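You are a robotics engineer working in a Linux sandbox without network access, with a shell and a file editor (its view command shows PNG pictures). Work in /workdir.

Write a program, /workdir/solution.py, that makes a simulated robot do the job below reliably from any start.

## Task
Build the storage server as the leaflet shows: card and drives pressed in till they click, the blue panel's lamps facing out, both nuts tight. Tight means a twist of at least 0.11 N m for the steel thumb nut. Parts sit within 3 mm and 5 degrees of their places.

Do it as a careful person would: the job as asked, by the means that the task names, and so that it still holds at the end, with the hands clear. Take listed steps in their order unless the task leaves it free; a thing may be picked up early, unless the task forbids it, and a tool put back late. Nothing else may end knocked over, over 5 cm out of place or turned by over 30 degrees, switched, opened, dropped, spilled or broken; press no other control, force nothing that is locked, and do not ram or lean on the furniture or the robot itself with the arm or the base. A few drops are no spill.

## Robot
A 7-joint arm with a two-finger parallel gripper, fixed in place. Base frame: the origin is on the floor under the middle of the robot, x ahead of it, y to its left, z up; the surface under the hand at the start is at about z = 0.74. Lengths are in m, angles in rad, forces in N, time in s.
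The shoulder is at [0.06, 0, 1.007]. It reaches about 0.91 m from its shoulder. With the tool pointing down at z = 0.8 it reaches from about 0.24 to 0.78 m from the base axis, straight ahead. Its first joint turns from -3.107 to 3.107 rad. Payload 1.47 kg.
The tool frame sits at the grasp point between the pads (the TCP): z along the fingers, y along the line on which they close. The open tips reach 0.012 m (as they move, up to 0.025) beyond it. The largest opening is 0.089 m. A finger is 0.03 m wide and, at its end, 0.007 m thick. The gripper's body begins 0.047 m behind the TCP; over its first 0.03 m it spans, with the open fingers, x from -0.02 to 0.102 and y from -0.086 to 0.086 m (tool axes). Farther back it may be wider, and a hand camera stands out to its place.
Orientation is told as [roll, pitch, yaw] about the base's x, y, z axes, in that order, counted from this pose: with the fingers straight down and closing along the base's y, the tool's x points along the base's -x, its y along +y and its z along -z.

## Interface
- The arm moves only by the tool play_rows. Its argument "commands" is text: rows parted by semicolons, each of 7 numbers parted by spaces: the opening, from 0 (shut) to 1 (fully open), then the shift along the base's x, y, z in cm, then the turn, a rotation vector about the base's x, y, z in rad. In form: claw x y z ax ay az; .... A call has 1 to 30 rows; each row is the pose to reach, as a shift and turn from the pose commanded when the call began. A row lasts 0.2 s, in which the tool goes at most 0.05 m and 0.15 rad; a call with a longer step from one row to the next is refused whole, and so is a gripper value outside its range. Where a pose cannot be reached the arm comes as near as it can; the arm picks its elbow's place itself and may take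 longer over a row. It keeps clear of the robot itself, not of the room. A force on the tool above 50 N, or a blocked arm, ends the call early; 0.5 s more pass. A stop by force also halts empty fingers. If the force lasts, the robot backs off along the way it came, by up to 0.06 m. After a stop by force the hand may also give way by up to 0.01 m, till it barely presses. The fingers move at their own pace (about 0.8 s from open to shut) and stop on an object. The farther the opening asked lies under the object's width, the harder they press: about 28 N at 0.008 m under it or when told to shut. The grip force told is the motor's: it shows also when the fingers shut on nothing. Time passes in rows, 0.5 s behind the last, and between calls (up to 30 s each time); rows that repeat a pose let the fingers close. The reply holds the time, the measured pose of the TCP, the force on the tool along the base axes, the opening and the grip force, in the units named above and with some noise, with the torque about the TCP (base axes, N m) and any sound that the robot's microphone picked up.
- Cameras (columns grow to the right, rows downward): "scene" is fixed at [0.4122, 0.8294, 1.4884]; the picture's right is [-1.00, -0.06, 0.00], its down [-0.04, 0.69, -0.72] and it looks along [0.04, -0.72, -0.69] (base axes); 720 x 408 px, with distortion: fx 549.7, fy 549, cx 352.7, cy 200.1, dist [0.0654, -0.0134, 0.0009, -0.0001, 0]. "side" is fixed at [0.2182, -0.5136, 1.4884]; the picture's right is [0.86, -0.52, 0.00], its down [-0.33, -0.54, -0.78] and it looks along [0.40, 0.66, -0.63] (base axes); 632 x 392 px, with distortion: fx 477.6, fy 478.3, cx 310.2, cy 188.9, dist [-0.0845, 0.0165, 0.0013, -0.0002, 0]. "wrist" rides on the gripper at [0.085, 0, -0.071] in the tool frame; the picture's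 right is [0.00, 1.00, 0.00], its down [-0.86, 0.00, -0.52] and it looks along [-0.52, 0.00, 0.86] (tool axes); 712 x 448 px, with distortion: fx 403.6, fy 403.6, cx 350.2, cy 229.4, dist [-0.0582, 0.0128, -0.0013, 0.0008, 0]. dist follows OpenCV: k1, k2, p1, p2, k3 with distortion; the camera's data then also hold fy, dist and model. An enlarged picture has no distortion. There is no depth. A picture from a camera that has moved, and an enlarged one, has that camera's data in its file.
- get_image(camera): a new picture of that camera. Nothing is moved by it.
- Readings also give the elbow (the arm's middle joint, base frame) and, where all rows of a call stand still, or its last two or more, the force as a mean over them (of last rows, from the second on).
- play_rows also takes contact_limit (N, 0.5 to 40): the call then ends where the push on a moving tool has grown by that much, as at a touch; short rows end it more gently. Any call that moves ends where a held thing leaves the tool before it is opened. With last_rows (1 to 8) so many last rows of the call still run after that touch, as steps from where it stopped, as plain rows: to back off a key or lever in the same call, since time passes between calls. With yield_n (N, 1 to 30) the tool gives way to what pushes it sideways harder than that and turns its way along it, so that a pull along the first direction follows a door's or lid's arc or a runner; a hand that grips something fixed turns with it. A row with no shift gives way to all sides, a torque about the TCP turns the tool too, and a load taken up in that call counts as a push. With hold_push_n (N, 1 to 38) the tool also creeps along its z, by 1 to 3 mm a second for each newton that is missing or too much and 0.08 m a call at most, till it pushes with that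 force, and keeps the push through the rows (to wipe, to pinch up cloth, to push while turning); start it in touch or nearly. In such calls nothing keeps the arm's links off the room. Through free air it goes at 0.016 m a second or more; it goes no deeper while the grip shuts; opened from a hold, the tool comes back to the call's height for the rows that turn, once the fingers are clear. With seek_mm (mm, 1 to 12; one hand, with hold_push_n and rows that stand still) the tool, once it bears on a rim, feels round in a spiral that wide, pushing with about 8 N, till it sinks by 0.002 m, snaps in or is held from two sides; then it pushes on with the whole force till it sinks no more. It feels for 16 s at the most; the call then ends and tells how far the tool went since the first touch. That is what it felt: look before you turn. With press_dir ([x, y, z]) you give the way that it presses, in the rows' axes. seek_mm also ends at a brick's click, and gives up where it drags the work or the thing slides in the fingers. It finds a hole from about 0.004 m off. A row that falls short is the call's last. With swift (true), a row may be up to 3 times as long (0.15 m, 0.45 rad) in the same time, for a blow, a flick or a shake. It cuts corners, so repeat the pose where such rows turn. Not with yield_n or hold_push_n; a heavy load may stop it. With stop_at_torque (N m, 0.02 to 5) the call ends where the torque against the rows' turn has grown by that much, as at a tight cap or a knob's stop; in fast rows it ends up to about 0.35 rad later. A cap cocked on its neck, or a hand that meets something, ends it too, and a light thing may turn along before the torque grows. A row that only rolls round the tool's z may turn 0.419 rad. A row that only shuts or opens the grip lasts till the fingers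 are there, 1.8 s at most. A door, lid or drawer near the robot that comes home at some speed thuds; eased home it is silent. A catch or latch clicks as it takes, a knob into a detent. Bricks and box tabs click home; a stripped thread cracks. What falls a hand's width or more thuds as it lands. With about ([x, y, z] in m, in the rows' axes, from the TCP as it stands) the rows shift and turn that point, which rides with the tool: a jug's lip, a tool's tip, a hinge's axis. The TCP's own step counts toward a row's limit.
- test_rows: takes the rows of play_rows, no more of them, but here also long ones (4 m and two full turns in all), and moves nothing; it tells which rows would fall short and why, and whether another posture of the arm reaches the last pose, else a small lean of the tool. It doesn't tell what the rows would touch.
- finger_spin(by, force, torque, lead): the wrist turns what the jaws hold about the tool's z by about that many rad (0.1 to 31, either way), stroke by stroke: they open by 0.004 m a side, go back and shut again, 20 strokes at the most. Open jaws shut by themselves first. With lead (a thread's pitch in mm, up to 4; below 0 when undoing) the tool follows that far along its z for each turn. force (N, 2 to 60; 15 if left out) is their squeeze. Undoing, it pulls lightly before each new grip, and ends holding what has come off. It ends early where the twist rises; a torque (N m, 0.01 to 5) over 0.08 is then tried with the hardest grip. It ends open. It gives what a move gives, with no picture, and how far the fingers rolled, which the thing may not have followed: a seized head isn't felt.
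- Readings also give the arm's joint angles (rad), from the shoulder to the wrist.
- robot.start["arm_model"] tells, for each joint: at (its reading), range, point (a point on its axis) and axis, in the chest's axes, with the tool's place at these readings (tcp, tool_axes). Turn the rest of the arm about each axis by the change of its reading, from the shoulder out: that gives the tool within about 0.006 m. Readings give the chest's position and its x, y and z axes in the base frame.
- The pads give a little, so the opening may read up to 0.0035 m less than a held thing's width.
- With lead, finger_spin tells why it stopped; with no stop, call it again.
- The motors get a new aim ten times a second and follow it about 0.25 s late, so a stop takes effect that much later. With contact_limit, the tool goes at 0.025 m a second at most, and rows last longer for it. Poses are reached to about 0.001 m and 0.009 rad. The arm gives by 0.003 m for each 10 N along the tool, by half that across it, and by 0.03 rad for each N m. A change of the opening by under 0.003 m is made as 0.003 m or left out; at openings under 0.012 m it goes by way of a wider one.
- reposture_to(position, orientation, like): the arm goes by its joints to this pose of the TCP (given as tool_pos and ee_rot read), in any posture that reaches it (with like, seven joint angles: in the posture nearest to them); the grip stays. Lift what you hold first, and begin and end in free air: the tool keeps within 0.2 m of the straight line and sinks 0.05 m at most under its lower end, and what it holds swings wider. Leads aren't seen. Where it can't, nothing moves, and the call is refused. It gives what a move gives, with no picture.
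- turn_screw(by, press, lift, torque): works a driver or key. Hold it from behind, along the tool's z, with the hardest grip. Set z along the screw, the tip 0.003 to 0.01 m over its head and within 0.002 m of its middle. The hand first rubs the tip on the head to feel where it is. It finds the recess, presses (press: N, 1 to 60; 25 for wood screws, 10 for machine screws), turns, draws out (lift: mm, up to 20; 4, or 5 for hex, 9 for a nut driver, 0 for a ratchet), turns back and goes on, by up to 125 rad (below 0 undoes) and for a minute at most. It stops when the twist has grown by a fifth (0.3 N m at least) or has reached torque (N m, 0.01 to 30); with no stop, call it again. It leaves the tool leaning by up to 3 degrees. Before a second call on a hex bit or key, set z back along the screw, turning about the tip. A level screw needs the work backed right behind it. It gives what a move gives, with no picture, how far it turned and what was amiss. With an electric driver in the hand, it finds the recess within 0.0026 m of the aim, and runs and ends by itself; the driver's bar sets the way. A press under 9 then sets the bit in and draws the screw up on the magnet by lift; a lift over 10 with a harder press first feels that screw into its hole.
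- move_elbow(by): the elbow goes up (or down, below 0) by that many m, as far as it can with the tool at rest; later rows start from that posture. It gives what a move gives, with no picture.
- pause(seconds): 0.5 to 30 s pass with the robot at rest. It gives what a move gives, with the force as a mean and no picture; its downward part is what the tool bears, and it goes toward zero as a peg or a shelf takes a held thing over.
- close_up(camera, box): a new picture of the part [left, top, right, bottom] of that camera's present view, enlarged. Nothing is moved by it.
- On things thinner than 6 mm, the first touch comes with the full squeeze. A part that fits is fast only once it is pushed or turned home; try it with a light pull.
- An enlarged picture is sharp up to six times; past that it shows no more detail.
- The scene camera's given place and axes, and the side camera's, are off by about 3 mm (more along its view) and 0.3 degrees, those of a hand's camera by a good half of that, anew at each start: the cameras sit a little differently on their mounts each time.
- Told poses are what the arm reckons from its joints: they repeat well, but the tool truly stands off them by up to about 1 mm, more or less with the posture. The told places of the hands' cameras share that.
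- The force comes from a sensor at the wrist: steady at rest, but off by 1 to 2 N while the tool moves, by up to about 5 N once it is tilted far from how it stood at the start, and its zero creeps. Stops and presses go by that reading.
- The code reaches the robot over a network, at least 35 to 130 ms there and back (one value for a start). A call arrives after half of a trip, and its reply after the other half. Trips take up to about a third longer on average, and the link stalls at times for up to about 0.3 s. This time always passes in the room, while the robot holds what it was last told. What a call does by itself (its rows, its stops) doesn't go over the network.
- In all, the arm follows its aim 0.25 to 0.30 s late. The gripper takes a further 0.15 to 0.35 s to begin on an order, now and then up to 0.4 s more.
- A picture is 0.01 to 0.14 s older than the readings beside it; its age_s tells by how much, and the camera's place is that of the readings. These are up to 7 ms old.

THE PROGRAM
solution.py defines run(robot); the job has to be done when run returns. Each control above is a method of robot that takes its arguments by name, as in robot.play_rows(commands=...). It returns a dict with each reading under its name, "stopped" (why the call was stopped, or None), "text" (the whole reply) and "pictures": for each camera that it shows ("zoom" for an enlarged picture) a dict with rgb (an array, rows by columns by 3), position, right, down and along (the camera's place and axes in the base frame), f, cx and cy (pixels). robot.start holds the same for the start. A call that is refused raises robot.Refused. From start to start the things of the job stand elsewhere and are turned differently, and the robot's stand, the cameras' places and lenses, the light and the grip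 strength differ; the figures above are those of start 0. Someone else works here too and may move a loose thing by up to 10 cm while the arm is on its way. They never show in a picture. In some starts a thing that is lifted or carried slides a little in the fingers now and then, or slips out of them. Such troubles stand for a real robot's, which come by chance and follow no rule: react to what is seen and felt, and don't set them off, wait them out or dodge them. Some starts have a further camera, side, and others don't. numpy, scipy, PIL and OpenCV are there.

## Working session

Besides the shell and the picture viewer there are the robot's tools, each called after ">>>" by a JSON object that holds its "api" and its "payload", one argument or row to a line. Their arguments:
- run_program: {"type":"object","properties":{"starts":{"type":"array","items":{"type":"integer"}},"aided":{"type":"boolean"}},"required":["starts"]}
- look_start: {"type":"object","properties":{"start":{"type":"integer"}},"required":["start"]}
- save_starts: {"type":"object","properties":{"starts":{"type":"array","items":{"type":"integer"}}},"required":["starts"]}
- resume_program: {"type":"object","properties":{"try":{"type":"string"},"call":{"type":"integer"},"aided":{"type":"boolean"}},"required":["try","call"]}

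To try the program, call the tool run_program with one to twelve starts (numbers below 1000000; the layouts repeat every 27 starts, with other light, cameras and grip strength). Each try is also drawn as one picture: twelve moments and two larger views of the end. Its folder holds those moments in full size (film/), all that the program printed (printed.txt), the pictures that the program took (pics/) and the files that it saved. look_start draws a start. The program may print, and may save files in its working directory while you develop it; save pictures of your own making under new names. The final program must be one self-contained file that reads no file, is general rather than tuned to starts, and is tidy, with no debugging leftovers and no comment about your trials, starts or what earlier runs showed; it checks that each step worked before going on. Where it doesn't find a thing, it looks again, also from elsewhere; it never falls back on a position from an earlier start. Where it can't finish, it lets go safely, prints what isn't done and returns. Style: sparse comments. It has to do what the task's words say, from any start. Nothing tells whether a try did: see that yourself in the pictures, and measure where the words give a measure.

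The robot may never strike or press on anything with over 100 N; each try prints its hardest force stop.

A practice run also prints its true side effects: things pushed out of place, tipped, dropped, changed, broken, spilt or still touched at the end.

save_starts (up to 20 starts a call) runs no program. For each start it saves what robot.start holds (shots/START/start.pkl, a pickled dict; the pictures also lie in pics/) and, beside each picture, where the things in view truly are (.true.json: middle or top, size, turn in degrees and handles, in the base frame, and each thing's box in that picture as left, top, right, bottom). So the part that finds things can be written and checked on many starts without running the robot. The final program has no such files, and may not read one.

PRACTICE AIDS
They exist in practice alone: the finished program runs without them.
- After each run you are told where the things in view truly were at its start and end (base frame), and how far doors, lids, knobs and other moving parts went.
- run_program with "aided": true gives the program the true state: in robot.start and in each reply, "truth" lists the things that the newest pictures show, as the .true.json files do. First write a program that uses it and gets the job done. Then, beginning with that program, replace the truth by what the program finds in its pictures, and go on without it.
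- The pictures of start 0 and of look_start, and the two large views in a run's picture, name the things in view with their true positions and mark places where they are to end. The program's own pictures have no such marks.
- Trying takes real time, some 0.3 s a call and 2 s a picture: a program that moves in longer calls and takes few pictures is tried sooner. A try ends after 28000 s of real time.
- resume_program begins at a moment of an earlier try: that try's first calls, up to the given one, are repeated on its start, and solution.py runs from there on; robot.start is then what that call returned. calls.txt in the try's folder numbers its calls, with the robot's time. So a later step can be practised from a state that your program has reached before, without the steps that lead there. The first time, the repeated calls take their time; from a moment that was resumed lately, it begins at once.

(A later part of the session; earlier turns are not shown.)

```bash
cd /workdir/s; wc -l *.py; cat g_build.py
```

```text
   122 a_geom.py
     4 at.py
   114 b_arm.py
   224 c_shapes.py
   201 d_vision.py
    11 dr.py
   201 e2_fallen.py
   133 e_search.py
     5 ed.py
   137 f2_regrasp.py
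   214 f_plan.py
   770 g_build.py
     6 mk.py
    41 off.py
    19 t1.py
    25 t10.py
     7 t11.py
    10 t12.py
    20 t13.py
    14 t13b.py
    11 t14.py
    14 t15.py
    17 t16.py
    21 t17.py
     7 t18.py
    12 t19.py
    12 t2.py
    20 t20.py
    13 t21.py
    19 t22.py
    21 t23.py
    24 t24.py
    27 t25.py
    16 t26.py
    14 t27.py
    12 t28.py
    16 t29.py
    19 t3.py
    22 t4.py
    15 t5.py
    34 t6.py
    13 t7.py
    20 t8.py
    12 t9.py
    19 x_collect.py
    30 x_drop.py
    32 x_drop2.py
    16 x_hand.py
     7 x_push.py
    39 x_rec.py
    23 x_resume.py
     5 x_seek.py
    19 x_small.py
    11 x_test.py
    25 z_debug.py
  2915 total

# ---------------------------------------------------------------- the job

SURVEY = [[(400, -22), (620, -32), (620, 0), (620, 32), (400, 22)],
          [(720, 16), (720, -16), (560, -58), (400, 0), (560, 58)],
          [(500, 90), (500, 125), (500, -90), (500, -125)]]
SURE = {'drive rack': 0.34, 'panel rack': 0.38, 'frame': 0.36, 'lid': 0.4, 'comb': 0.45, 'nut': 0.42}
NUDGES = 1.2 * np.array([(1, 0), (-1, 0), (0, 1), (0, -1), (2, 0), (-2, 0), (1, 1), (-1, -1), (1, -1), (-1, 1), (3, 0), (-3, 0)])
NEAR = (20, 20, 0.7, 0.003, 0.003, 0.2)


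class Builder:
    def __init__(self, robot):
        self.robot, self.arm = robot, Arm(robot)
        self.bench, self.mount = 740.0, np.zeros(6)
        self.roots, self.origins, self.misses = [], {}, []
        self.held = self.grip = self.span = None
        self.frame = self.floorplan = None
        scene = robot.start['pictures']['scene']
        eye, along = 1000 * np.array(scene['position']), np.array(scene['along'])
        self.heading = bearing(eye + along * (self.bench - eye[2]) / along[2])

    def things(self, but=None):
        return [t for root in self.roots for t in root.family() if t is not but]

    def loose(self):
        return [t for t in self.roots if t.kind in LOOSE]

    def holders(self):
        return [t for t in self.roots if t.kind in ('frame', 'drive rack', 'panel rack')]

    # moving

    def move(self, T):
        """False if the hand met something on the way."""
        tip, floor = inv(self.grip)[:3, 3] if self.held else (0, 0, 25), self.bench + 175
        if self.held and self.held.fallen:
            tip = apply(inv(self.held.T @ self.grip), self.held.middle)
        if self.held and self.held.fallen or max(T[2, 2], self.arm.aim[2, 2]) > -0.6:
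            floor += 60
        arm = self.arm
        arrived = arm.travel(T, floor, tip)
        self.check_hold()
        if not arrived and 'short' in arm.text and self.swing(T):
            arrived = arm.travel(T, floor, tip)
            self.check_hold()
        if not arrived and norm(arm.at[:3, 3] - T[:3, 3]) > 2:
            DEBUG('## move stopped', arm.at[:3, 3].round(), T[:3, 3].round(), T[:3, 2].round(2), arm.force, arm.reply['stopped'], arm.reply['joint angles'])
            arm.line(raised(arm.aim, 6))
            return False
        return True

    def aloft(self, T):
        """T, shifted to where the arm has room to change its posture."""
        wrist, height = backed(T, 247)[:3, 3], self.bench + (330 if self.held else 290)
        return pose(*polar(np.clip(radius(wrist), 400, 540), bearing(wrist), wrist[2] + max(0, height - T[2, 3])) - wrist) @ T

    def swing(self, T):
        """Changes to the posture with the elbow up, high above T."""
        arm, high = self.arm, self.aloft(self.arm.aim)
        arm.line(raised(arm.aim, np.clip(self.bench + 200 - arm.aim[2, 3], 0, 200)))
        arm.line(high)
        DEBUG('## swing', arm.at[:3, 3].round(), T[:3, 3].round())
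        if arm.at[2, 3] < high[2, 3] - 30:
            return False
        for goal in (self.aloft(T), facing_in(polar(330, bearing(T[:3, 3]), self.bench + 340))):
            with contextlib.suppress(self.robot.Refused):
                arm.unfold(goal)
                return True
            DEBUG('## refused')
        return False

    def straighten(self):
        """With an empty hand: brings the elbow back up if it has wandered off."""
        if abs(self.arm.reply['joint angles'][2]) > 0.5:
            p, spin = self.arm.aim[:3, 3], tilt_and_spin(self.arm.aim)[1]
            self.swing(pose(*p, bearing(p) + np.clip(spin, 0.6, 2 * np.pi - 0.6)) @ DOWN)

    def check_hold(self):
        if self.held and self.arm.width < 0.45 * self.span:
            thing, self.held = self.held, None
            thing.T = self.arm.at @ inv(self.grip)
            raise Astray(thing, 'slipped out of the fingers')

    def touch(self, T, top):
        """Feels with the shut fingertips, from above T, for a surface expected at the height top; returns its height."""
        arm, tip = self.arm, fingertip(0)
        T = raised(T, top + tip - T[2, 3])
        arm.line(raised(T, max(8, arm.aim[2, 3] - T[2, 3])), contact_limit=8)
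        arm.grip(0)
        arm.line(raised(T, -5), step=2.5, contact_limit=3)
        return arm.at[2, 3] - tip

    # looking

    def view(self, zoom=None):
        """The hand camera's picture; with a point for zoom, the part around that, enlarged."""
        if zoom is None:
            picture = self.robot.get_image(camera='wrist')['pictures']['wrist']
        else:
            first = self.robot.start['pictures']['wrist']
            quarter, p = np.array(first['rgb'].shape[1::-1]) // 4, apply(inv(self.arm.at @ CAMERA), zoom)
            middle = np.clip(2 * quarter + first['f'] * p[:2] / p[2], quarter, 3 * quarter).astype(int)
            box = np.r_[middle - quarter, middle + quarter].tolist()
            picture = self.robot.close_up(camera='wrist', box=box)['pictures']['zoom']
        view = View(picture, self.arm.width)
        if self.held:
            self.held.T = self.arm.at @ inv(self.grip)
            for box in self.held.shape.boxes:
                view.blank(view.clear, self.held.T, box + [(0, 0, -8), (0, 0, 0)], 1.5)
        view.T = view.told @ twist(self.mount)
        return view

    def overhead(self, r, az, height=490, lean=0.0, zoom=None):
        """A view down from that place, leaning outward by lean."""
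        if not self.held:
            self.arm.opening = 89
        T = turn((0.543 + lean) * outward(az)) @ pose(yaw=az + np.pi) @ DOWN
        self.move(pose(*polar(r, az, self.bench + height)) @ T @ pose(*-CAMERA[:3, 3]))
        return self.view(zoom)

    def views_of(self, point, offsets, height, zoom=False):
        """Views of the point from places so far beyond it and beside it, and that high above it."""
        for beyond, beside in offsets:
            r = np.clip(radius(point), 470, 630) + beyond
            lean = np.arctan2(radius(point) - r, height) - 0.1
            yield self.overhead(r, bearing(point) + beside / r, point[2] - self.bench + height, lean, point if zoom else None)

    def search(self, thing, views, centre, half):
        others = [t for t in self.things() if t not in thing.family()]
        before = thing.T
        if thing.kind == 'nut':
            found = nut_candidates(views, others, centre, half, self.bench)
            DEBUG('nuts', [(round(float(m), 2), T[:2, 3].round()) for m, T in found[:3]])
            match, thing.T = found[0] if found else (0, before)
        else:
            match = find_oblong(thing, views, others, centre, half, self.bench)
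        if match < SURE[thing.kind]:
            thing.T = before
        return match >= SURE[thing.kind]

    def survey(self):
        missing = [make(kind, pose()) for kind in ('drive rack', 'panel rack', 'lid', 'frame', 'comb', 'nut', 'nut')]
        views, centre = [], polar(520, self.heading, self.bench)
        for number, places in enumerate(SURVEY):
            views += [self.overhead(r, self.heading + rad(az)) for r, az in places]
            for thing in list(missing):
                if self.search(thing, views, centre, 600 + 300 * (number == 2)):
                    missing.remove(thing)
                    self.roots.append(thing)
            if not missing or (number and all(t.kind == 'nut' for t in missing)):
                break
        else:
            raise Trouble('the %s is not to be found' % missing[0].kind)
        self.frame = next(t for t in self.roots if t.kind == 'frame')
        self.floorplan = Floorplan(views, self.things(), self.frame.T[:3, 3] * (0.85, 0.85, 1), self.bench)

    def find_again(self, thing):
        """Looks for a thing that isn't where it was: first from above its old place, then from all round."""
        print('looking for the', thing.kind)
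        p, views = thing.T[:3, 3], []
        r, az = np.clip(radius(p), 380, 720), bearing(p)
        rounds = [([(r - 40, az)], p, 260), ([(r, az - 0.17), (r, az + 0.17)], p, 300)]
        rounds += [([(r, self.heading + rad(az)) for r, az in places], polar(520, self.heading, 0), 600) for places in SURVEY[:2]]
        for places, centre, half in rounds:
            views += [self.overhead(*place) for place in places]
            if self.search(thing, views, centre, half):
                DEBUG('found again', thing.kind, (thing.T[:3, 3] - p).round())
                return
        if thing.kind in LOOSE:
            raise Astray(thing, 'does not stand on the bench')
        raise Trouble('the %s is not to be found' % thing.kind)

    def level(self, thing, point):
        """Stands the thing flat on the bench, with that point of it staying where it was seen."""
        T = pose(z=self.bench, yaw=yaw_of(thing.T))
        thing.T = pose(*(apply(thing.T, point) - apply(T, point))[:2]) @ T

    def sight(self, root, point, view=None):
        """Measures from where the hand is how the thing stands; False if it isn't there."""
        view, before = view or self.view(), root.T
        small = root.kind in ('nut', 'comb', 'lid')
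        match = fit(view, root, self.things(self.held), 8, 0 if root.kind == 'nut' else 0.06, ON_BENCH if small else NEAR)
        DEBUG('  sight', root.kind, round(match, 2), (root.T[:3, 3] - before[:3, 3]).round(1), (1e3 * rotvec(inv(before) @ root.T)).round())
        if match < 0.22:
            root.T = before
            return False
        self.level(root, point)
        return True

    def calibrate(self):
        """Finds the hand camera's true place and the bench's true height."""
        arm, frame = self.arm, self.frame
        for _ in range(3):
            p = apply(frame.T, (0, 0, 220))
            T = leaned(facing_in(p), p, 12)
            self.move(T)
            if self.sight(frame, (0, 0, 60)):
                break
            self.find_again(frame)
        views = []
        for spin in (-2.1, 0, 2.1):
            try:
                arm.unfold(T @ pose(yaw=spin))
            except self.robot.Refused:
                self.move(T @ pose(yaw=spin))
            views.append(self.view())
        self.mount = calibrate(views, frame, self.things(), self.mount)
        post = min((apply(frame.T, (x, -y, POST_TOP)) for x, y in STUDS), key=radius)
        T = facing_in(post)
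        arm.opening = 12
        self.move(raised(T, 45))
        rise = self.touch(T, post[2]) - post[2]
        arm.line(raised(arm.aim, 20))
        DEBUG('bench rise', rise)
        self.bench += rise
        for root in self.roots:
            self.level(root, (0, 0, 0))
        self.mount = calibrate(views, frame, self.things(), self.mount)
        self.level(frame, (0, 0, 60))
        self.origins = {holder: holder.T[:3, 3] for holder in self.holders()}

    # gripping

    def take_hold(self, thing, options, width=None, depth=None):
        """Shuts the fingers on the thing, with the best of the grips that options gives for where it turns out to be."""
        arm, root = self.arm, thing.holder or thing
        width, depth = width or GRIPS[thing.kind][0], depth or GRIPS[thing.kind][1]
        blocked = []

        def cost(option):
            T = thing.T @ option[1]
            return option[0] + 40 * likeness(T, blocked) + (T[2, 2] > -0.99) * self.floorplan.intrusion(T, width + 14)

        for _ in range(8):
            self.straighten()
            grip = min(options(), key=cost)[1]
            T = thing.T @ grip
            arm.opening = min(89, width + 14)
            above = backed(T, depth + 30) @ (pose(25, 0, -70) if thing.kind == 'lid' and not thing.holder else pose())
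            arrived = self.move(leaned(above, above[:3, 3]))
            if not self.sight(root, apply(inv(root.T) @ T, (0, 0, 20))):
                self.find_again(root)
                continue
            if not arrived:
                blocked.append(T)
            if not arrived or norm((thing.T @ grip - T)[:3, 3]) > 6:
                continue
            T = thing.T @ grip
            arm.line(backed(T, depth + 3))
            if self.close_on(thing, grip, width, depth + 5):
                return
            blocked.append(T)
            if root.kind in LOOSE and len(blocked) > 2:
                raise Astray(root, 'cannot be gripped as usual')
        raise Trouble('the %s cannot be gripped' % thing.kind)

    def close_on(self, thing, grip, width, way):
        """Goes in to the grip and shuts the fingers; if they don't hold that width, backs off by way again."""
        arm, T, opening = self.arm, thing.T @ grip, self.arm.opening
        if arm.line(backed(T, 2), step=5, contact_limit=6):
            arm.settle(T)
            # fingers that miss a wide thing would reach farther as they shut
            arm.grip(width - 10 if width > 30 else 0)
            DEBUG(' grip', thing.kind, round(arm.width, 1), arm.reply['grasp_force'], (inv(T) @ arm.at)[:3, 3].round(1), (1e3 * rotvec(inv(T) @ arm.at)).round(), arm.force, 'slack', round(slack(T)), np.round(arm.reply['joint angles'], 2)[[2, 6]])
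            if min(max(width - 3.6, 0.45 * width), 12 if thing.kind == 'nut' else width) < arm.width < width + 2.5:
                error, arm.opening = inv(T) @ arm.at, 0
                self.grip, self.span = grip @ twist([error[0, 3], 0, error[2, 3], 0, rotvec(error)[1], 0]), width
                self.misses = []
                return True
            self.misses.append(thing.middle)
            arm.grip(opening)
        print('missed the', thing.kind)
        arm.line(backed(arm.aim, way))
        return False

    def rated(self, thing, grips, opening):
        return [(awkwardness(thing.T @ grip, opening, self.things(thing)), grip) for grip in grips]

    def pick(self, thing, options):
        self.take_hold(thing, options)
        if thing.holder:
            thing.attach(None, thing.T)
        else:
            self.roots.remove(thing)
        self.held = thing
        self.arm.line(raised(self.arm.aim, 22), step=8)
        self.check_hold()

    def let_go(self):
        arm, kind, self.held = self.arm, self.held.kind, None
        arm.grip(np.clip(self.span + (4 if kind == 'drive' else 5.5), 12.5, 89))
< truncated lines 349-517 >
...p_off = {}, False
        for holder in sorted(self.holders(), key=lambda t: t is self.frame):
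            tips = self.fingertips(holder)
            if tips:
                fixed = [t for t in self.holders() if t is not holder]
                shift, blockers = self.floorplan.shift(holder, tips, fixed, self.loose(), keep_off)
                plans[holder] = shift, blockers, self.floorplan.cover(holder, 4, shift)
                keep_off = keep_off | plans[holder][2]
        return plans, keep_off

    def in_reach(self, holder):
        return all(slack(pose(*(apply(holder.T, p) + 25 * UP)) @ DOWN) > 4 for p in self.fingertips(holder))

    def bring_into_reach(self, holder):
        for _ in range(8):
            if self.in_reach(holder):
                return
            p = holder.T[:3, 3]
            view = self.overhead(radius(p) - 130, bearing(p), 430)
            for thing in self.loose():
                if view.shows(view.project(thing.T[:3, 3])) and norm(thing.T[:2, 3] - p[:2]) < 260:
                    if not self.sight(thing, (0, 0, 0), view):
                        self.find_again(thing)
            plans, keep_off = self.plan_shifts()
            shift, blockers, _ = plans[holder]
            for thing in blockers:
                self.park(thing, keep_off)
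            self.slide(holder, holder.T[:3, 3] + shift)
        raise Trouble('the %s stays out of reach' % holder.kind)

    def slide(self, holder, goal):
        """Slides a holder over the bench, by the nearest part in it or, the empty frame, by its drive bays."""
        arm = self.arm
        if holder.parts:
            handles = [t for t in holder.parts if t.kind == 'drive' or 'panel' in t.kind]
            if not handles:
                raise Trouble('the %s cannot be slid' % holder.kind)
            handle = min(handles, key=lambda t: radius(t.T[:3, 3]))
            width, depth = GRIPS[handle.kind][0], 28
            grips = upright(handle.kind, depth)
        else:
            handle, width, depth = holder, 76.9, 21
            grips = [pose(0, -6, 52.4 - depth + fingertip(width), yaw) @ DOWN for yaw in (0, np.pi)]
        self.take_hold(handle, lambda: self.rated(handle, grips, width + 12), width, depth)
        start, shift = arm.at, (goal - holder.T[:3, 3]) * (1, 1, 0)
        if norm(shift) < 190:
            lag, limit = (4, 28) if holder is self.frame else (1, 12)
            arm.line(pose(*shift + lag * unit(shift)) @ arm.aim, step=4, contact_limit=limit)
            DEBUG('slid', holder.kind, shift.round(), (arm.at - start)[:3, 3].round(1), arm.force)
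            arm.relax()
        holder.T = pose(*(arm.at - start)[:2, 3]) @ holder.T
        arm.grip(min(89, width + 12))
        arm.line(raised(arm.aim, depth + 4), step=12)

    def slide_back(self, holder):
        """Leaves a rack that was pulled far near its old place again."""
        away = (holder.T[:3, 3] - self.origins[holder]) * (1, 1, 0)
        if 44 < norm(away) < 190:
            self.slide(holder, self.origins[holder] + away * 40 / norm(away))

    # fitting the parts

    def next_part(self, slot):
        stock = [t for t in self.things() if t.kind == slot.kind and t.holder is not self.frame]
        if not stock:
            stock = [Thing(slot.kind, self.frame.T)]
            self.find_again(stock[0])
            self.roots.append(stock[0])
        return (max if slot.kind == 'side panel' else min)(stock, key=lambda t: radius(t.T[:3, 3]))

    def fetch(self, part, slot):
        if part.kind == 'nut':
            for _ in range(3):
                if abs(nut_grips(part, self.things(part))[0][1][2, 2]) > 0.999:
                    break
                self.park(part, False)
            self.pick(part, lambda: nut_grips(part, self.things(part), (0,)))
            there = self.frame.T @ slot.at(slot.mouth)
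            self.grip = pose(yaw=bearing(there[:3, 3]) + np.pi - yaw_of(there @ self.grip)) @ self.grip
            return
        self.pick(part, lambda: [(cost + self.placing(part, grip)[0], grip)
                                 for cost, grip in self.rated(part, upright(part.kind), GRIPS[part.kind][0] + 14)])

    def placing(self, part, grip):
        """How awkward it is to put the part into the next slot with the grip, and the grip in that slot's axes."""
        slot = SLOTS[len(self.frame.parts)]
        there, opening = self.frame.T @ slot.at(slot.release), GRIPS[part.kind][0] + 6
        grips = [grip, pose(yaw=np.pi) @ grip][:1 + (part.kind in EITHER_WAY)]
        options = [(awkwardness(there @ grip, opening, self.things(part)), grip) for grip in grips]
        return min(options, key=lambda option: option[0])

    def make_room(self):
        """Moves loose parts that the growing server would hem in."""
        for thing in self.loose():
            earlier = itertools.takewhile(lambda slot: slot.kind != thing.kind, SLOTS)
            server = [Thing(slot.kind, self.frame.T @ slot.at(slot.seat)) for slot in earlier] + self.holders()
            now, later = usual_grips(thing, self.things(thing))[0][0], usual_grips(thing, server)[0][0]
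            DEBUG(thing.kind, thing.T[:2, 3].round(), 'now', round(now), 'later', round(later))
            if later > max(20, now + 3):
                self.park(thing, self.plan_shifts()[1])

    def sight_frame(self, slot):
        before = self.frame.T
        found = self.sight(self.frame, (slot.x, slot.y, slot.mouth))
        # the lid, which has some play, hides most of the frame
        if slot.kind == 'nut' and norm((self.frame.T - before)[:3] @ (slot.x, slot.y, 0, 1)) < 2.5:
            self.frame.T = before
        return found

    def hover(self, slot):
        """Brings the held part over its slot, and measures the frame from there."""
        arm, frame, low = self.arm, self.frame, slot.mouth + HOVER
        for _ in range(4):
            T = frame.T @ slot.at(max(low, 155 if low < 120 else 139)) @ self.grip
            self.move(leaned(T, apply(T, inv(self.grip)[:3, 3]), 3))
            if slot.kind != 'lid' and not self.sight_frame(slot):
                self.find_again(frame)
                continue
            if low < 120:
                arm.line(frame.T @ slot.at(self.height()) @ self.grip)
                if not arm.line(frame.T @ slot.at(low) @ self.grip, step=5, rest=1, contact_limit=5):
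                    arm.line(raised(arm.aim, 8), rest=1)
                self.check_hold()
                self.sight_frame(slot)
            return
        raise Trouble('the frame cannot be made out')

    def height(self):
        """Of the held part's underside, if it hasn't slid in the fingers."""
        return (self.arm.at @ inv(self.grip))[2, 3] - self.bench

    def enter(self, slot, T):
        """Eases the held part down through its mouth; where it sticks, returns the wrench on the tool."""
        arm, zero, start = self.arm, self.arm.wrench, self.height()
        for _ in range(10):
            through = arm.line(raised(T, max(slot.mouth - 5, slot.release) - start), step=1, contact_limit=3)
            if through or self.height() < slot.mouth - 2.4:
                return None
            self.check_hold()
            arm.line(raised(arm.aim, -1.5), rest=2)
            if arm.wrench[2] - zero[2] > 2.5:
                break
        return arm.wrench - zero

    def remedy(self, slot, wrench):
        """The shift of the held part that the felt contact calls for."""
        axes = (self.arm.at @ inv(self.grip))[:3, :3]
        force = wrench[:3] @ axes
        moment = wrench[3:] @ axes + np.cross(self.grip[:3, 3], force)
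        end = -moment[1] / max(force[2], 1) / SHAPES[slot.kind].size[0]
        DEBUG('   felt', round(self.height(), 1), force.round(1), 'end', round(end, 2), 'cam side', np.sign(self.grip[0, 0]))
        if norm(force[:2]) > 0.3 * force[2]:
            return 0.8 * force[:2] / norm(force[:2])
        return np.array([-1.1 * np.sign(end) * (abs(end) > 0.5 and slot.kind not in ('comb', 'lid')), 0])

    def lower(self, slot, nudge):
        """Lowers the held part into its slot; where it sticks at the mouth, returns the shift that may help."""
        arm, start = self.arm, self.height()
        T = self.frame.T @ slot.at(start) @ pose(*nudge) @ self.grip
        T = arm.settle(T, inv(self.grip)[:3, 3]) @ T
        DEBUG('  settled', np.round(nudge, 1), (arm.at - T)[:3, 3].round(1), (1e3 * rotvec(arm.at @ inv(T))).round(), np.round(arm.reply['joint angles'], 2)[[2, 6]], round(slack(arm.at)))
        wrench = self.enter(slot, T)
        if slot.kind == 'card' and (arm.press(22) or self.height() < slot.seat + 1.5):
            return None
        if wrench is not None:
            return None if slot.kind == 'nut' and self.feel_for_stud() else self.remedy(slot, wrench)
        for _ in range(5):
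            before = self.height()
            end = raised(T, slot.release - 3 * (slot.release == slot.seat) - start)
            if arm.line(end, step=2.5, contact_limit=5) or self.height() > before - 1.2:
                break
        self.check_hold()
        DEBUG('  lowered', slot.kind, round(self.height(), 1), 'release', slot.release)
        return None

    def feel_for_stud(self):
        arm = self.arm
        arm.play([arm.aim] * 3, hold_push_n=8, seek_mm=3)
        found = 'it sank' in arm.text
        self.check_hold()
        arm.relax()
        DEBUG('  sought', found, round(self.height(), 1))
        return found

    def insert(self, slot):
        arm, tries, nudge, pattern = self.arm, [], np.zeros(2), itertools.cycle(NUDGES)
        arm.clicked = False
        for attempt in range(18):
            remedy = self.lower(slot, nudge)
            if remedy is None:
                return
            print('the', slot.kind, 'sticks; trying again')
            tries.append((arm.at[2, 3], nudge))
            # a part that meets the mouth early has slid down in the fingers
            self.grip = raised(self.grip, max(0, self.height() - slot.mouth))
            arm.line(raised(arm.aim, 13), step=7, rest=1)
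            if attempt % 4 == 2 and slot.kind != 'lid':
                self.sight_frame(slot)
            deepest, there = min(tries, key=lambda entry: entry[0])
            if deepest < tries[-1][0] - 3:
                nudge, tries = there, []
            else:
                nudge = nudge + remedy if remedy.any() and attempt < 5 else next(pattern)
        part, spot = self.held, self.floorplan.roomiest(self.roots)
        self.set_down(pose(*spot, self.bench, bearing(spot) + np.pi - yaw_of(self.grip)))
        raise Astray(part, 'does not go in as it is held')

    def seat(self, slot):
        """Lets go of the part, feels how high it stands and presses it home."""
        arm, grip = self.arm, self.grip
        self.let_go()
        top = self.bench + slot.seat + SHAPES[slot.kind].size[2]
        T = self.frame.T @ slot.at(slot.seat) @ pose(y=4 * (slot.kind == 'card')) @ grip
        proud = self.touch(T, top) - top
        DEBUG('  proud', round(proud, 1))
        latching = slot.kind in ('card', 'drive')
        if not arm.clicked and (latching or proud > 1.2):
            arm.press(38 if latching and proud < 6 else 14)
            proud = arm.at[2, 3] - fingertip(0) - top
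            DEBUG('  proud', round(proud, 1), arm.clicked)
        arm.line(raised(arm.aim, 15))
        return arm.clicked if slot.kind == 'drive' else abs(proud) < 1.8

    def tighten(self, slot):
        arm, self.held = self.arm, None
        for _ in range(7):
            arm.read(self.robot.finger_spin(by=25, lead=0.8, torque=0.18))
            DEBUG('  spin', arm.text.split('\n')[-3:])
            tight = 'rose to the torque' in arm.text
            if tight or 'hold nothing' in arm.text:
                break
        arm.aim, arm.opening = arm.at, max(arm.width, 26)
        arm.line(raised(arm.aim, 20), step=10)
        top = self.bench + slot.seat + SHAPES['nut'].size[2]
        proud = self.touch(arm.aim, top) - top
        DEBUG('  proud', round(proud, 1))
        arm.line(raised(arm.aim, 20))
        return tight and abs(proud) < 1.8

    def centre_comb(self):
        """The comb is free to slide along the drives; if it has, nips it back to its place."""
        arm, comb = self.arm, next(t for t in self.frame.parts if t.kind == 'comb')
        grip, place = min(self.rated(comb, upright('comb', 4), 70), key=lambda option: option[0])[1], comb.local
        for _ in range(4):
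            arm.opening = 70
            self.move(raised(comb.T @ grip, 60))
            view = self.view()
            if not self.sight(self.frame, place[:3, 3], view):
                self.find_again(self.frame)
                continue
            match = fit(view, comb, self.things(), 22, 0)
            off, comb.local = (comb.local - place)[1, 3], place
            DEBUG('comb', round(match, 2), round(off, 1))
            if match > 0.25 and abs(off) < 1.7:
                return
            if arm.line(raised(comb.T @ grip, 2), step=5, contact_limit=6):
                arm.settle(comb.T @ grip)
                arm.grip(0)
                arm.grip(28)
            arm.line(raised(arm.aim, 20))
        print('the comb may not be quite in its place')

    def install(self, slot):
        if slot.kind == 'lid':
            self.centre_comb()
        part = self.held or self.next_part(slot)
        if part.holder:
            if part.kind == 'card' or len(part.holder.parts) == 1:
                self.slide_back(part.holder)
            self.bring_into_reach(part.holder)
        if not self.held:
            self.fetch(part, slot)
        self.grip = self.placing(part, self.grip)[1]
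        self.hover(slot)
        self.insert(slot)
        home = self.tighten(slot) if slot.kind == 'nut' else self.seat(slot)
        part.T = self.frame.T @ slot.at(slot.seat)
        if not home:
            raise Astray(part, 'is not fully home')
        part.fallen = False
        part.attach(self.frame, slot.at(slot.seat))

    def build(self):
        self.swing(facing_in(polar(450, self.heading, self.arm.at[2, 3])))
        self.survey()
        self.calibrate()
        self.persist(self.bring_into_reach, self.frame)
        self.persist(self.make_room)
        for slot in SLOTS:
            DEBUG_SAVE(self, slot)
            self.persist(self.install, slot)

    def withdraw(self):
        arm = self.arm
        if self.held:
            arm.line(raised(arm.aim, -200), step=5, contact_limit=4)
            self.let_go()
        self.move(facing_in(polar(450, bearing(arm.aim[:3, 3]), self.bench + 330)))


def run(robot):
    builder = Builder(robot)
    try:
        builder.build()
        print('the server is built')
    except (Trouble, robot.Refused) as trouble:
        done = len(builder.frame.parts) if builder.frame else 0
        print('stopped:', trouble, '- not done:', ', '.join(slot.kind for slot in SLOTS[done:]) or 'the last step')
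    builder.withdraw()
    DEBUG_END(builder)
```

```bash
cd /workdir/s; sed -n 283,455p g_build.py
```

```text
            thing.attach(None, thing.T)
        else:
            self.roots.remove(thing)
        self.held = thing
        self.arm.line(raised(self.arm.aim, 22), step=8)
        self.check_hold()

    def let_go(self):
        arm, kind, self.held = self.arm, self.held.kind, None
        arm.grip(np.clip(self.span + (4 if kind == 'drive' else 5.5), 12.5, 89))
        arm.line(backed(arm.aim, GRIPS[kind][1] + 4), step=12)

    def park(self, thing, keep_off):
        """Sets a loose thing down on a free spot, where it is easy to take from above."""
        others, opening = self.things(thing), GRIPS[thing.kind][0] + 14
        spots = self.floorplan.spots(thing, [t for t in self.roots if t is not thing], keep_off)
        if not spots:
            raise Trouble('there is no room for the %s' % thing.kind)
        self.pick(thing, lambda: usual_grips(thing, others))
        options = []
        for rank, spot in enumerate(spots[:400:5]):
            for yaw in rad(np.arange(0, 360, 45 if thing.kind == 'nut' else 180)):
                T = spot @ pose(yaw=yaw)
                cost = awkwardness(T @ self.grip, opening, others) + self.floorplan.intrusion(T @ self.grip, opening)
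                options.append((cost + rank / 10, T))
            if min(cost for cost, _ in options) < 4 + rank / 10:
                break
        spot = min(options, key=lambda option: option[0])[1]
        DEBUG('park', thing.kind, spot[:2, 3].round())
        self.set_down(spot)
        self.roots.append(thing)

    # fallen parts

    def locate(self, thing):
        """Finds out how a fallen part lies: near where it was last known to be, or else farther off."""
        last, best, wanted = thing.middle, (0.0, None, None), 0.38 if thing.kind == 'nut' else 0.41
        for beyond, beside in ((0, 0), (0, 200), (0, -200), (-170, 0), (170, 0), (0, 0), (0, 450), (0, -450)):
            r = np.clip(radius(last) + beyond, 350, 850)
            centre = polar(r, bearing(last) + beside / r, self.bench)
            views = list(self.views_of(centre, ((0, 0), (70, 110), (70, -110), (-110, -90), (-110, 90)), 400))
            found = fallen_poses(views, thing, self.things(), centre, self.bench, self.floorplan)
            DEBUG('fallen', thing.kind, centre.round(), [(round(m, 2), T[:3, 3].round()) for m, T in found[:3]])
            for match, T in found[:3 if thing.kind == 'nut' else 1]:
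                if match > 0.33 and best[0] < wanted:
                    best = max(best, (*self.confirm(thing, T), views), key=lambda entry: entry[0])
            if best[0] > wanted:
                thing.T = best[1]
                return self.recheck(thing, best[2])
            wanted -= 0.015
        raise Trouble('the %s is not to be found' % thing.kind)

    def confirm(self, thing, T):
        """Looks closely at a part that may lie at T; returns how sure that is, and its exact pose."""
        p = apply(T @ inv(thing.T), thing.middle)
        views = list(self.views_of(p, ((80, 0), (-50, 110), (-50, -110)), 300, zoom=True))
        guesses = list(ways_round(thing.kind, T))
        if thing.kind == 'nut':
            guesses = [T] + nut_poses(foot(p, self.things(), self.bench)) + nut_poses(np.r_[p[:2], self.bench])
        match, T = refined(views, thing, self.things(), guesses)
        p = apply(T @ inv(thing.T), thing.middle)
        DEBUG('confirm', round(match, 2), T[2, :3].round(2), p.round(1))
        return match - 0.03 * sum(norm(p - q) < 10 for q in self.misses), T

    def recheck(self, fallen, views):
        """Notes which things the fallen part has pushed aside."""
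        for root in self.roots:
            if fallen.kind != 'nut' and norm(root.T[:2, 3] - fallen.T[:2, 3]) < norm(root.shape.size[:2]) + 130:
                before, others, view = root.T, self.things() + [fallen], best_view(views, root)
                unmoved = fit(view, root, others, 0)
                if fit(view, root, others, 12, 0 if root.kind == 'nut' else 0.15) < max(0.3, unmoved + 0.08):
                    root.T = before
                DEBUG('  recheck', root.kind, (root.T - before)[:2, 3].round(1))

    def recover(self, thing):
        """Rights a part that went astray: a loose one ends standing on the bench, any other in the hand."""
        if thing in self.roots:
            self.roots.remove(thing)
        thing.fallen, tried = True, []
        for number in range(12):
            self.straighten()
            self.locate(thing)
            plan = self.plan_for(thing, tried, 40 + 10 * number)
            if plan is None:
                thing.fallen = False
                self.level(thing, (0, 0, 0))
                return self.roots.append(thing)
            DEBUG('plan', round(plan.cost), plan.width, 'tool', (thing.T @ plan.grip)[:3, 2].round(2), None if plan.goal is None else (plan.goal[2].round(1), (plan.goal @ plan.grip)[:3, 2:].T.round(2).tolist()))
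            try:
                if not self.take_up(thing, plan):
                    tried.append(thing.T @ plan.grip)
                elif plan.goal is None:
                    return
                else:
                    self.set_down(plan.goal)
                    tried = []
            except Astray as trouble:
                print(trouble)
        raise Trouble('the %s cannot be righted' % thing.kind)

    def plan_for(self, thing, tried, good_enough):
        """The next thing to do with a fallen part; None if it stands ready on the bench."""
        def cost(plan):
            return plan.cost + 40 * likeness(thing.T @ plan.grip, tried)

        things, plans = self.things() + [Thing('bench', pose(z=self.bench))], []
        stands = thing.kind in LOOSE and stands_free(thing, self.things(), self.bench)
        if stands and usual_grips(thing, self.things())[0][0] < good_enough + 20:
            return None
        if thing.kind not in LOOSE:
            least = min(self.placing(thing, grip)[0] for grip in upright(thing.kind))
            plans = [plan._replace(cost=plan.cost + self.placing(thing, plan.grip)[0] - least)
                     for plan in proper_grips(thing.kind, thing.T, things, self.floorplan)]
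        if all(cost(plan) > good_enough for plan in plans):
            plans += turnovers(thing, things, self.floorplan, self.bench)
        plans = [plan for plan in plans if plan.cost < 500]
        if not plans and not stands:
            raise Trouble('the %s cannot be taken up as it lies' % thing.kind)
        return min(plans, key=cost, default=None)

    def take_up(self, thing, plan):
        arm, T = self.arm, thing.T @ plan.grip
        arm.opening = opening_for(plan.width)
        arrived, zero = self.move(backed(T, 52)), arm.force
        if not (arrived and self.close_on(thing, plan.grip, plan.width, 45)):
            return False
        way = max((UP, unit(UP - T[:3, 2]), -T[:3, 2]), key=lambda way: round(min(
            [3] + [clearance(pose(*s * way) @ thing.T, thing.shape.boxes, self.things()) for s in (10, 20, 35, 50)])))
        self.held, start = thing, arm.aim
        for attempt in range(4):
            free = arm.line(pose(*40 * way) @ start, step=5, contact_limit=10)
            self.check_hold()
            DEBUG(' lift', free, (arm.force - zero).round(1))
            if free and zero[2] - arm.force[2] < 5:
                return True
            if attempt % 2:
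                arm.line(start, step=5, contact_limit=25)
                if attempt > 1 or thing.T[2, 2] < 0.9:
                    break
                # it may be wedged askew in a pair of guides
                way, start = UP, turned_about(start, thing.T[:3, 3], np.cross(thing.T[:3, 2], UP))
                arm.line(start, contact_limit=12)
        self.let_go()
        return False

    def set_down(self, goal):
        """Sets the held thing down at the goal or, where it can't get there, on what is below it."""
        arm, thing, T = self.arm, self.held, goal @ self.grip
        above = self.move(raised(T, 25)) or norm((arm.at - T)[:2, 3]) < 3
        arm.descend(raised(T, -3) if above else raised(arm.aim, -350))
        self.check_hold()
        arrived = above and arm.at[2, 3] < T[2, 3] + 8
        thing.T = goal if arrived else arm.at @ inv(self.grip)
        self.let_go()
        if not arrived:
            raise Astray(thing, 'could not be brought to a free spot')

    def persist(self, step, *args):
        """Does the step; after a part went astray in it, rights that and begins the step again."""
        for _ in range(5):
            try:
                return step(*args)
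            except Astray as trouble:
                print(trouble)
                self.recover(trouble.thing)
        raise Trouble('parts keep going astray')

    # sliding the holders into reach

    def fingertips(self, holder):
        """The highest points, in the holder's axes, at which the fingertips will have to stand upright."""
        if holder is not self.frame:
            return [apply(t.local, (0, 0, t.shape.size[2] + 3)) for t in holder.parts]
```

```bash
cd /workdir/runs; echo 291; grep -n -v -E "play_rows|get_image" 057_start291/calls.txt | cut -c1-160 | awk '{printf "%s | ", $0} END {print ""}' | fold -w 4000; echo 289;  grep -n -E "finger_spin" 057_start289/calls.txt | cut -c1-160 | awk '{printf "%s | ", $0} END {print ""}'; ls 057_start291/pics | tail -n 20
```

```text
291
3:3 4.9 s reposture_to | 16:16 57.7 s reposture_to | 18:18 61.0 s reposture_to | 20:20 64.3 s reposture_to | 59:59 158.7 s reposture_to | 440:440 892.5 s reposture_to | 455:455 940.6 s finger_spin | 456:456 942.7 s finger_spin | 473:473 970.4 s close_up | 475:475 972.6 s close_up | 477:477 975.4 s close_up | 484:484 1020.7 s reposture_to | 496:496 1044.9 s close_up | 498:498 1047.1 s close_up | 500:500 1049.8 s close_up | 516:516 1121.0 s close_up | 518:518 1123.2 s close_up | 520:520 1126.0 s close_up | 542:542 1210.7 s close_up | 544:544 1212.8 s close_up | 546:546 1215.6 s close_up | 563:563 1285.1 s reposture_to | 575:575 1306.2 s close_up | 577:577 1308.3 s close_up | 579:579 1311.1 s close_up | 602:602 1394.1 s close_up | 604:604 1396.3 s close_up | 606:606 1399.0 s close_up | 621:621 1458.0 s reposture_to | 633:633 1481.6 s close_up | 635:635 1483.8 s close_up | 637:637 1486.6 s close_up | 651:651 1553.2 s reposture_to | 663:663 1577.9 s close_up | 665:665 1580.0 s close_up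 | 667:667 1582.8 s close_up | 681:681 1651.4 s reposture_to | 693:693 1672.9 s close_up | 695:695 1675.1 s close_up | 697:697 1677.9 s close_up | 713:713 1721.3 s reposture_to | 728:728 1785.0 s finger_spin | 729:729 1787.2 s finger_spin | 746:746 1814.6 s close_up | 748:748 1816.8 s close_up | 750:750 1819.6 s close_up | 773:773 1905.1 s close_up | 775:775 1907.3 s close_up | 777:777 1909.9 s close_up | 784:784 1962.2 s reposture_to | 796:796 1986.0 s close_up | 798:798 1988.3 s close_up | 800:800 1990.8 s close_up | 825:825 2086.7 s close_up | 827:827 2088.8 s close_up | 829:829 2091.4 s close_up | 845:845 2160.5 s close_up | 847:847 2162.7 s close_up | 849:849 2165.2 s close_up | 865:865 2231.9 s close_up | 867:867 2234.1 s close_up | 869:869 2236.6 s close_up | 903:903 2341.4 s close_up | 905:905 2343.5 s close_up | 907:907 2346.1 s close_up | 922:922 2423.4 s reposture_to | 934:934 2444.9 s close_up | 936:936 2447.1 s close_up | 938:938 2449.9 s close_up | 969:969 2551.3 s close_up | 971:971 2553.5 s close_up | 973:973 2556.1 s close_up | 997:997 2657.0 s close_up | 999:999 2659.1 s close_up | 1001:1001 2661.9 s close_up | 1016:1016 2742.8 s reposture_to | 1028:1028 2766.0 s close_up | 1030:1030 2768.2 s close_up | 1032:1032 2770.8 s close_up | 1058:1058 2863.2 s finger_spin | 1059:1059 2925.9 s finger_spin | 1060:1060 2994.6 s finger_spin | 1061:1061 3054.6 s finger_spin | 1062:1062 3124.5 s finger_spin | 1063:1063 3184.2 s finger_spin | 1064:1064 3244.4 s finger_spin | 1081:1081 3275.1 s close_up | 1083:1083 3277.2 s close_up | 1085:1085 3279.8 s close_up | 1108:1108 3376.5 s close_up | 1110:1110 3378.6 s close_up | 1112:1112 3381.4 s close_up | 1136:1136 3484.8 s close_up | 1138:1138 3487.0 s close_up | 1140:1140 3489.8 s close_up | 1155:1155 3571.6 s reposture_to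 | 1167:1167 3597.5 s close_up | 1169:1169 3599.7 s close_up | 1171:1171 3602.3 s close_up | 1189:1189 3715.7 s finger_spin | 1190:1190 3776.0 s finger_spin | 1191:1191 3811.1 s finger_spin | 1214:1214 3916.5 s finger_spin | 1215:1215 3976.8 s finger_spin | 1216:1216 4011.0 s finger_spin | 
289
411:411 856.7 s finger_spin | 412:412 916.9 s finger_spin | 413:413 951.0 s finger_spin | 438:438 1021.8 s finger_spin | 439:439 1083.5 s finger_spin | 440:440 1118.0 s finger_spin | 441:441 1180.2 s finger_spin | 442:442 1239.8 s finger_spin | 443:443 1299.5 s finger_spin | 444:444 1359.4 s finger_spin | 586:586 1826.5 s finger_spin | 587:587 1897.2 s finger_spin | 588:588 1938.3 s finger_spin | 
965_wrist.json
965_wrist.png
967_zoom.json
967_zoom.png
969_zoom.json
969_zoom.png
971_zoom.json
971_zoom.png
989_wrist.json
989_wrist.png
991_wrist.json
991_wrist.png
993_wrist.json
993_wrist.png
995_wrist.json
995_wrist.png
997_wrist.json
997_wrist.png
999_zoom.json
999_zoom.png
```

```bash
cd /workdir/runs/057_start291; sed -n 425,480p calls.txt | awk '{printf "%s %s %s | ", $1,$2,$4} END {print ""}'; sed -n 705,735p calls.txt | awk '{printf "%s %s %s | ", $1,$2,$4} END {print ""}'; sed -n 1035,1070p calls.txt | awk '{printf "%s %s %s | ", $1,$2,$4} END {print ""}'; sed -n 1172,1222p calls.txt | awk '{printf "%s %s %s | ", $1,$2,$4} END {print ""}'; ls pics | grep png | sort -n | awk -F_ '$1>=425' | tr '\n' ' '
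```

```text
425 859.8 play_rows | 426 866.1 play_rows | 427 866.1 get_image | 428 867.0 play_rows | 429 868.3 play_rows | 430 869.3 play_rows | 431 871.1 play_rows | 432 872.4 play_rows | 433 875.2 play_rows | 434 882.2 play_rows | 435 884.5 play_rows | 436 886.1 play_rows | 437 887.1 play_rows | 438 889.0 play_rows | 439 890.8 play_rows | 440 892.5 reposture_to | 441 894.5 play_rows | 442 900.8 play_rows | 443 900.9 get_image | 444 901.8 play_rows | 445 903.0 play_rows | 446 904.0 play_rows | 447 905.9 play_rows | 448 907.1 play_rows | 449 911.0 play_rows | 450 913.0 play_rows | 451 913.1 get_image | 452 914.6 play_rows | 453 919.4 play_rows | 454 920.7 play_rows | 455 940.6 finger_spin | 456 942.7 finger_spin | 457 944.3 play_rows | 458 945.1 play_rows | 459 946.9 play_rows | 460 949.2 play_rows | 461 950.0 play_rows | 462 952.6 play_rows | 463 952.8 get_image | 464 954.6 play_rows | 465 954.8 get_image | 466 957.2 play_rows | 467 957.3 get_image | 468 959.4 play_rows | 469 959.5 get_image | 470 961.7 play_rows | 471 961.8 get_image | 472 970.3 play_rows | 473 970.4 close_up | 474 972.5 play_rows | 475 972.6 close_up | 476 975.2 play_rows | 477 975.4 close_up | 478 1009.0 play_rows | 479 1012.7 play_rows | 480 1015.5 play_rows | 
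705 1701.3 play_rows | 706 1704.3 play_rows | 707 1711.3 play_rows | 708 1713.6 play_rows | 709 1715.0 play_rows | 710 1716.0 play_rows | 711 1717.7 play_rows | 712 1719.5 play_rows | 713 1721.3 reposture_to | 714 1725.6 play_rows | 715 1731.8 play_rows | 716 1731.9 get_image | 717 1732.8 play_rows | 718 1734.0 play_rows | 719 1735.0 play_rows | 720 1736.9 play_rows | 721 1738.2 play_rows | 722 1743.8 play_rows | 723 1745.8 play_rows | 724 1745.9 get_image | 725 1747.6 play_rows | 726 1752.4 play_rows | 727 1753.7 play_rows | 728 1785.0 finger_spin | 729 1787.2 finger_spin | 730 1788.7 play_rows | 731 1789.5 play_rows | 732 1791.3 play_rows | 733 1793.6 play_rows | 734 1794.4 play_rows | 735 1797.1 play_rows | 
1035 2789.1 get_image | 1036 2790.1 play_rows | 1037 2791.3 play_rows | 1038 2792.3 play_rows | 1039 2794.2 play_rows | 1040 2795.4 play_rows | 1041 2800.8 play_rows | 1042 2802.9 play_rows | 1043 2803.0 get_image | 1044 2804.8 play_rows | 1045 2809.1 play_rows | 1046 2810.3 play_rows | 1047 2811.6 play_rows | 1048 2812.8 play_rows | 1049 2814.1 play_rows | 1050 2815.3 play_rows | 1051 2816.6 play_rows | 1052 2817.8 play_rows | 1053 2819.1 play_rows | 1054 2820.3 play_rows | 1055 2830.2 play_rows | 1056 2831.2 play_rows | 1057 2832.2 play_rows | 1058 2863.2 finger_spin | 1059 2925.9 finger_spin | 1060 2994.6 finger_spin | 1061 3054.6 finger_spin | 1062 3124.5 finger_spin | 1063 3184.2 finger_spin | 1064 3244.4 finger_spin | 1065 3245.4 play_rows | 1066 3246.3 play_rows | 1067 3247.9 play_rows | 1068 3249.7 play_rows | 1069 3250.6 play_rows | 1070 3257.0 play_rows | 
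1172 3615.8 play_rows | 1173 3622.0 play_rows | 1174 3622.1 get_image | 1175 3623.1 play_rows | 1176 3624.3 play_rows | 1177 3625.5 play_rows | 1178 3627.3 play_rows | 1179 3628.6 play_rows | 1180 3634.6 play_rows | 1181 3636.6 play_rows | 1182 3636.7 get_image | 1183 3638.6 play_rows | 1184 3642.7 play_rows | 1185 3644.0 play_rows | 1186 3651.8 play_rows | 1187 3652.9 play_rows | 1188 3653.9 play_rows | 1189 3715.7 finger_spin | 1190 3776.0 finger_spin | 1191 3811.1 finger_spin | 1192 3812.1 play_rows | 1193 3813.0 play_rows | 1194 3814.8 play_rows | 1195 3816.7 play_rows | 1196 3817.5 play_rows | 1197 3822.8 play_rows | 1198 3829.1 play_rows | 1199 3829.2 get_image | 1200 3830.2 play_rows | 1201 3831.5 play_rows | 1202 3832.5 play_rows | 1203 3834.3 play_rows | 1204 3835.6 play_rows | 1205 3841.7 play_rows | 1206 3843.7 play_rows | 1207 3843.8 get_image | 1208 3845.8 play_rows | 1209 3846.9 play_rows | 1210 3851.3 play_rows | 1211 3852.5 play_rows | 1212 3853.3 play_rows | 1213 3854.5 play_rows | 1214 3916.5 finger_spin | 1215 3976.8 finger_spin | 1216 4011.0 finger_spin | 1217 4012.1 play_rows | 1218 4012.9 play_rows | 1219 4014.7 play_rows | 1220 4016.6 play_rows | 1221 4017.6 play_rows | 1222 4020.8 play_rows | 
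428_wrist.png 437_wrist.png 449_wrist.png 453_wrist.png 474_wrist.png 490_wrist.png 499_wrist.png 511_wrist.png 513_wrist.png 515_wrist.png 517_wrist.png 520_wrist.png 522_zoom.png 524_zoom.png 526_zoom.png 536_wrist.png 538_wrist.png 540_wrist.png 542_wrist.png 544_wrist.png 546_zoom.png 548_zoom.png 550_zoom.png 557_wrist.png 559_wrist.png 561_wrist.png 563_wrist.png 565_wrist.png 567_zoom.png 569_zoom.png 571_zoom.png 584_wrist.png 586_wrist.png 588_wrist.png 590_wrist.png 592_wrist.png 594_zoom.png 596_zoom.png 598_zoom.png 618_wrist.png 620_wrist.png 622_wrist.png 624_wrist.png 626_wrist.png 628_zoom.png 630_zoom.png 633_zoom.png 646_wrist.png 648_wrist.png 650_wrist.png 653_wrist.png 655_wrist.png 657_zoom.png 659_zoom.png 661_zoom.png 679_wrist.png 681_wrist.png 683_wrist.png 685_wrist.png 687_wrist.png 689_zoom.png 691_zoom.png 693_zoom.png 710_wrist.png 712_wrist.png 714_wrist.png 716_wrist.png 718_wrist.png 720_zoom.png 722_zoom.png 724_zoom.png 741_wrist.png 743_wrist.png 745_wrist.png 747_wrist.png 749_wrist.png 751_zoom.png 753_zoom.png 755_zoom.png 758_wrist.png 775_wrist.png 783_wrist.png 796_wrist.png 798_wrist.png 800_wrist.png 802_wrist.png 804_wrist.png 806_zoom.png 808_zoom.png 810_zoom.png 823_wrist.png 825_wrist.png 828_wrist.png 830_wrist.png 832_wrist.png 834_zoom.png 836_zoom.png 838_zoom.png 847_wrist.png 849_wrist.png 851_wrist.png 853_wrist.png 855_wrist.png 857_zoom.png 859_zoom.png 861_zoom.png 877_wrist.png 879_wrist.png 881_wrist.png 883_wrist.png 885_wrist.png 887_zoom.png 889_zoom.png 891_zoom.png 898_wrist.png 900_wrist.png 902_wrist.png 904_wrist.png 906_wrist.png 908_zoom.png 910_zoom.png 912_zoom.png 918_wrist.png 920_wrist.png 922_wrist.png 924_wrist.png 926_wrist.png 928_zoom.png 930_zoom.png 932_zoom.png 935_wrist.png 937_wrist.png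 939_wrist.png 941_wrist.png 943_wrist.png 957_wrist.png 959_wrist.png 961_wrist.png 963_wrist.png 965_wrist.png 967_zoom.png 969_zoom.png 971_zoom.png 989_wrist.png 991_wrist.png 993_wrist.png 995_wrist.png 997_wrist.png 999_zoom.png 1001_zoom.png 1003_zoom.png 1025_wrist.png 1027_wrist.png 1029_wrist.png 1031_wrist.png 1033_wrist.png 1035_zoom.png 1037_zoom.png 1039_zoom.png 1053_wrist.png 1055_wrist.png 1057_wrist.png 1059_wrist.png 1061_wrist.png 1064_zoom.png 1066_zoom.png 1068_zoom.png 1085_wrist.png 1087_wrist.png 1089_wrist.png 1091_wrist.png 1093_wrist.png 1095_zoom.png 1097_zoom.png 1099_zoom.png 1102_wrist.png 1111_wrist.png 1141_wrist.png 1143_wrist.png 1145_wrist.png 1147_wrist.png 1149_wrist.png 1151_zoom.png 1153_zoom.png 1155_zoom.png 1169_wrist.png 1171_wrist.png 1173_wrist.png 1175_wrist.png 1177_wrist.png 1179_zoom.png 1181_zoom.png 1183_zoom.png 1197_wrist.png 1199_wrist.png 1201_wrist.png 1203_wrist.png 1205_wrist.png 1207_zoom.png 1209_zoom.png 1211_zoom.png 1229_wrist.png 1231_wrist.png 1233_wrist.png 1235_wrist.png 1237_wrist.png 1239_zoom.png 1241_zoom.png 1243_zoom.png 1246_wrist.png 1254_wrist.png 1272_wrist.png 1280_wrist.png 
```

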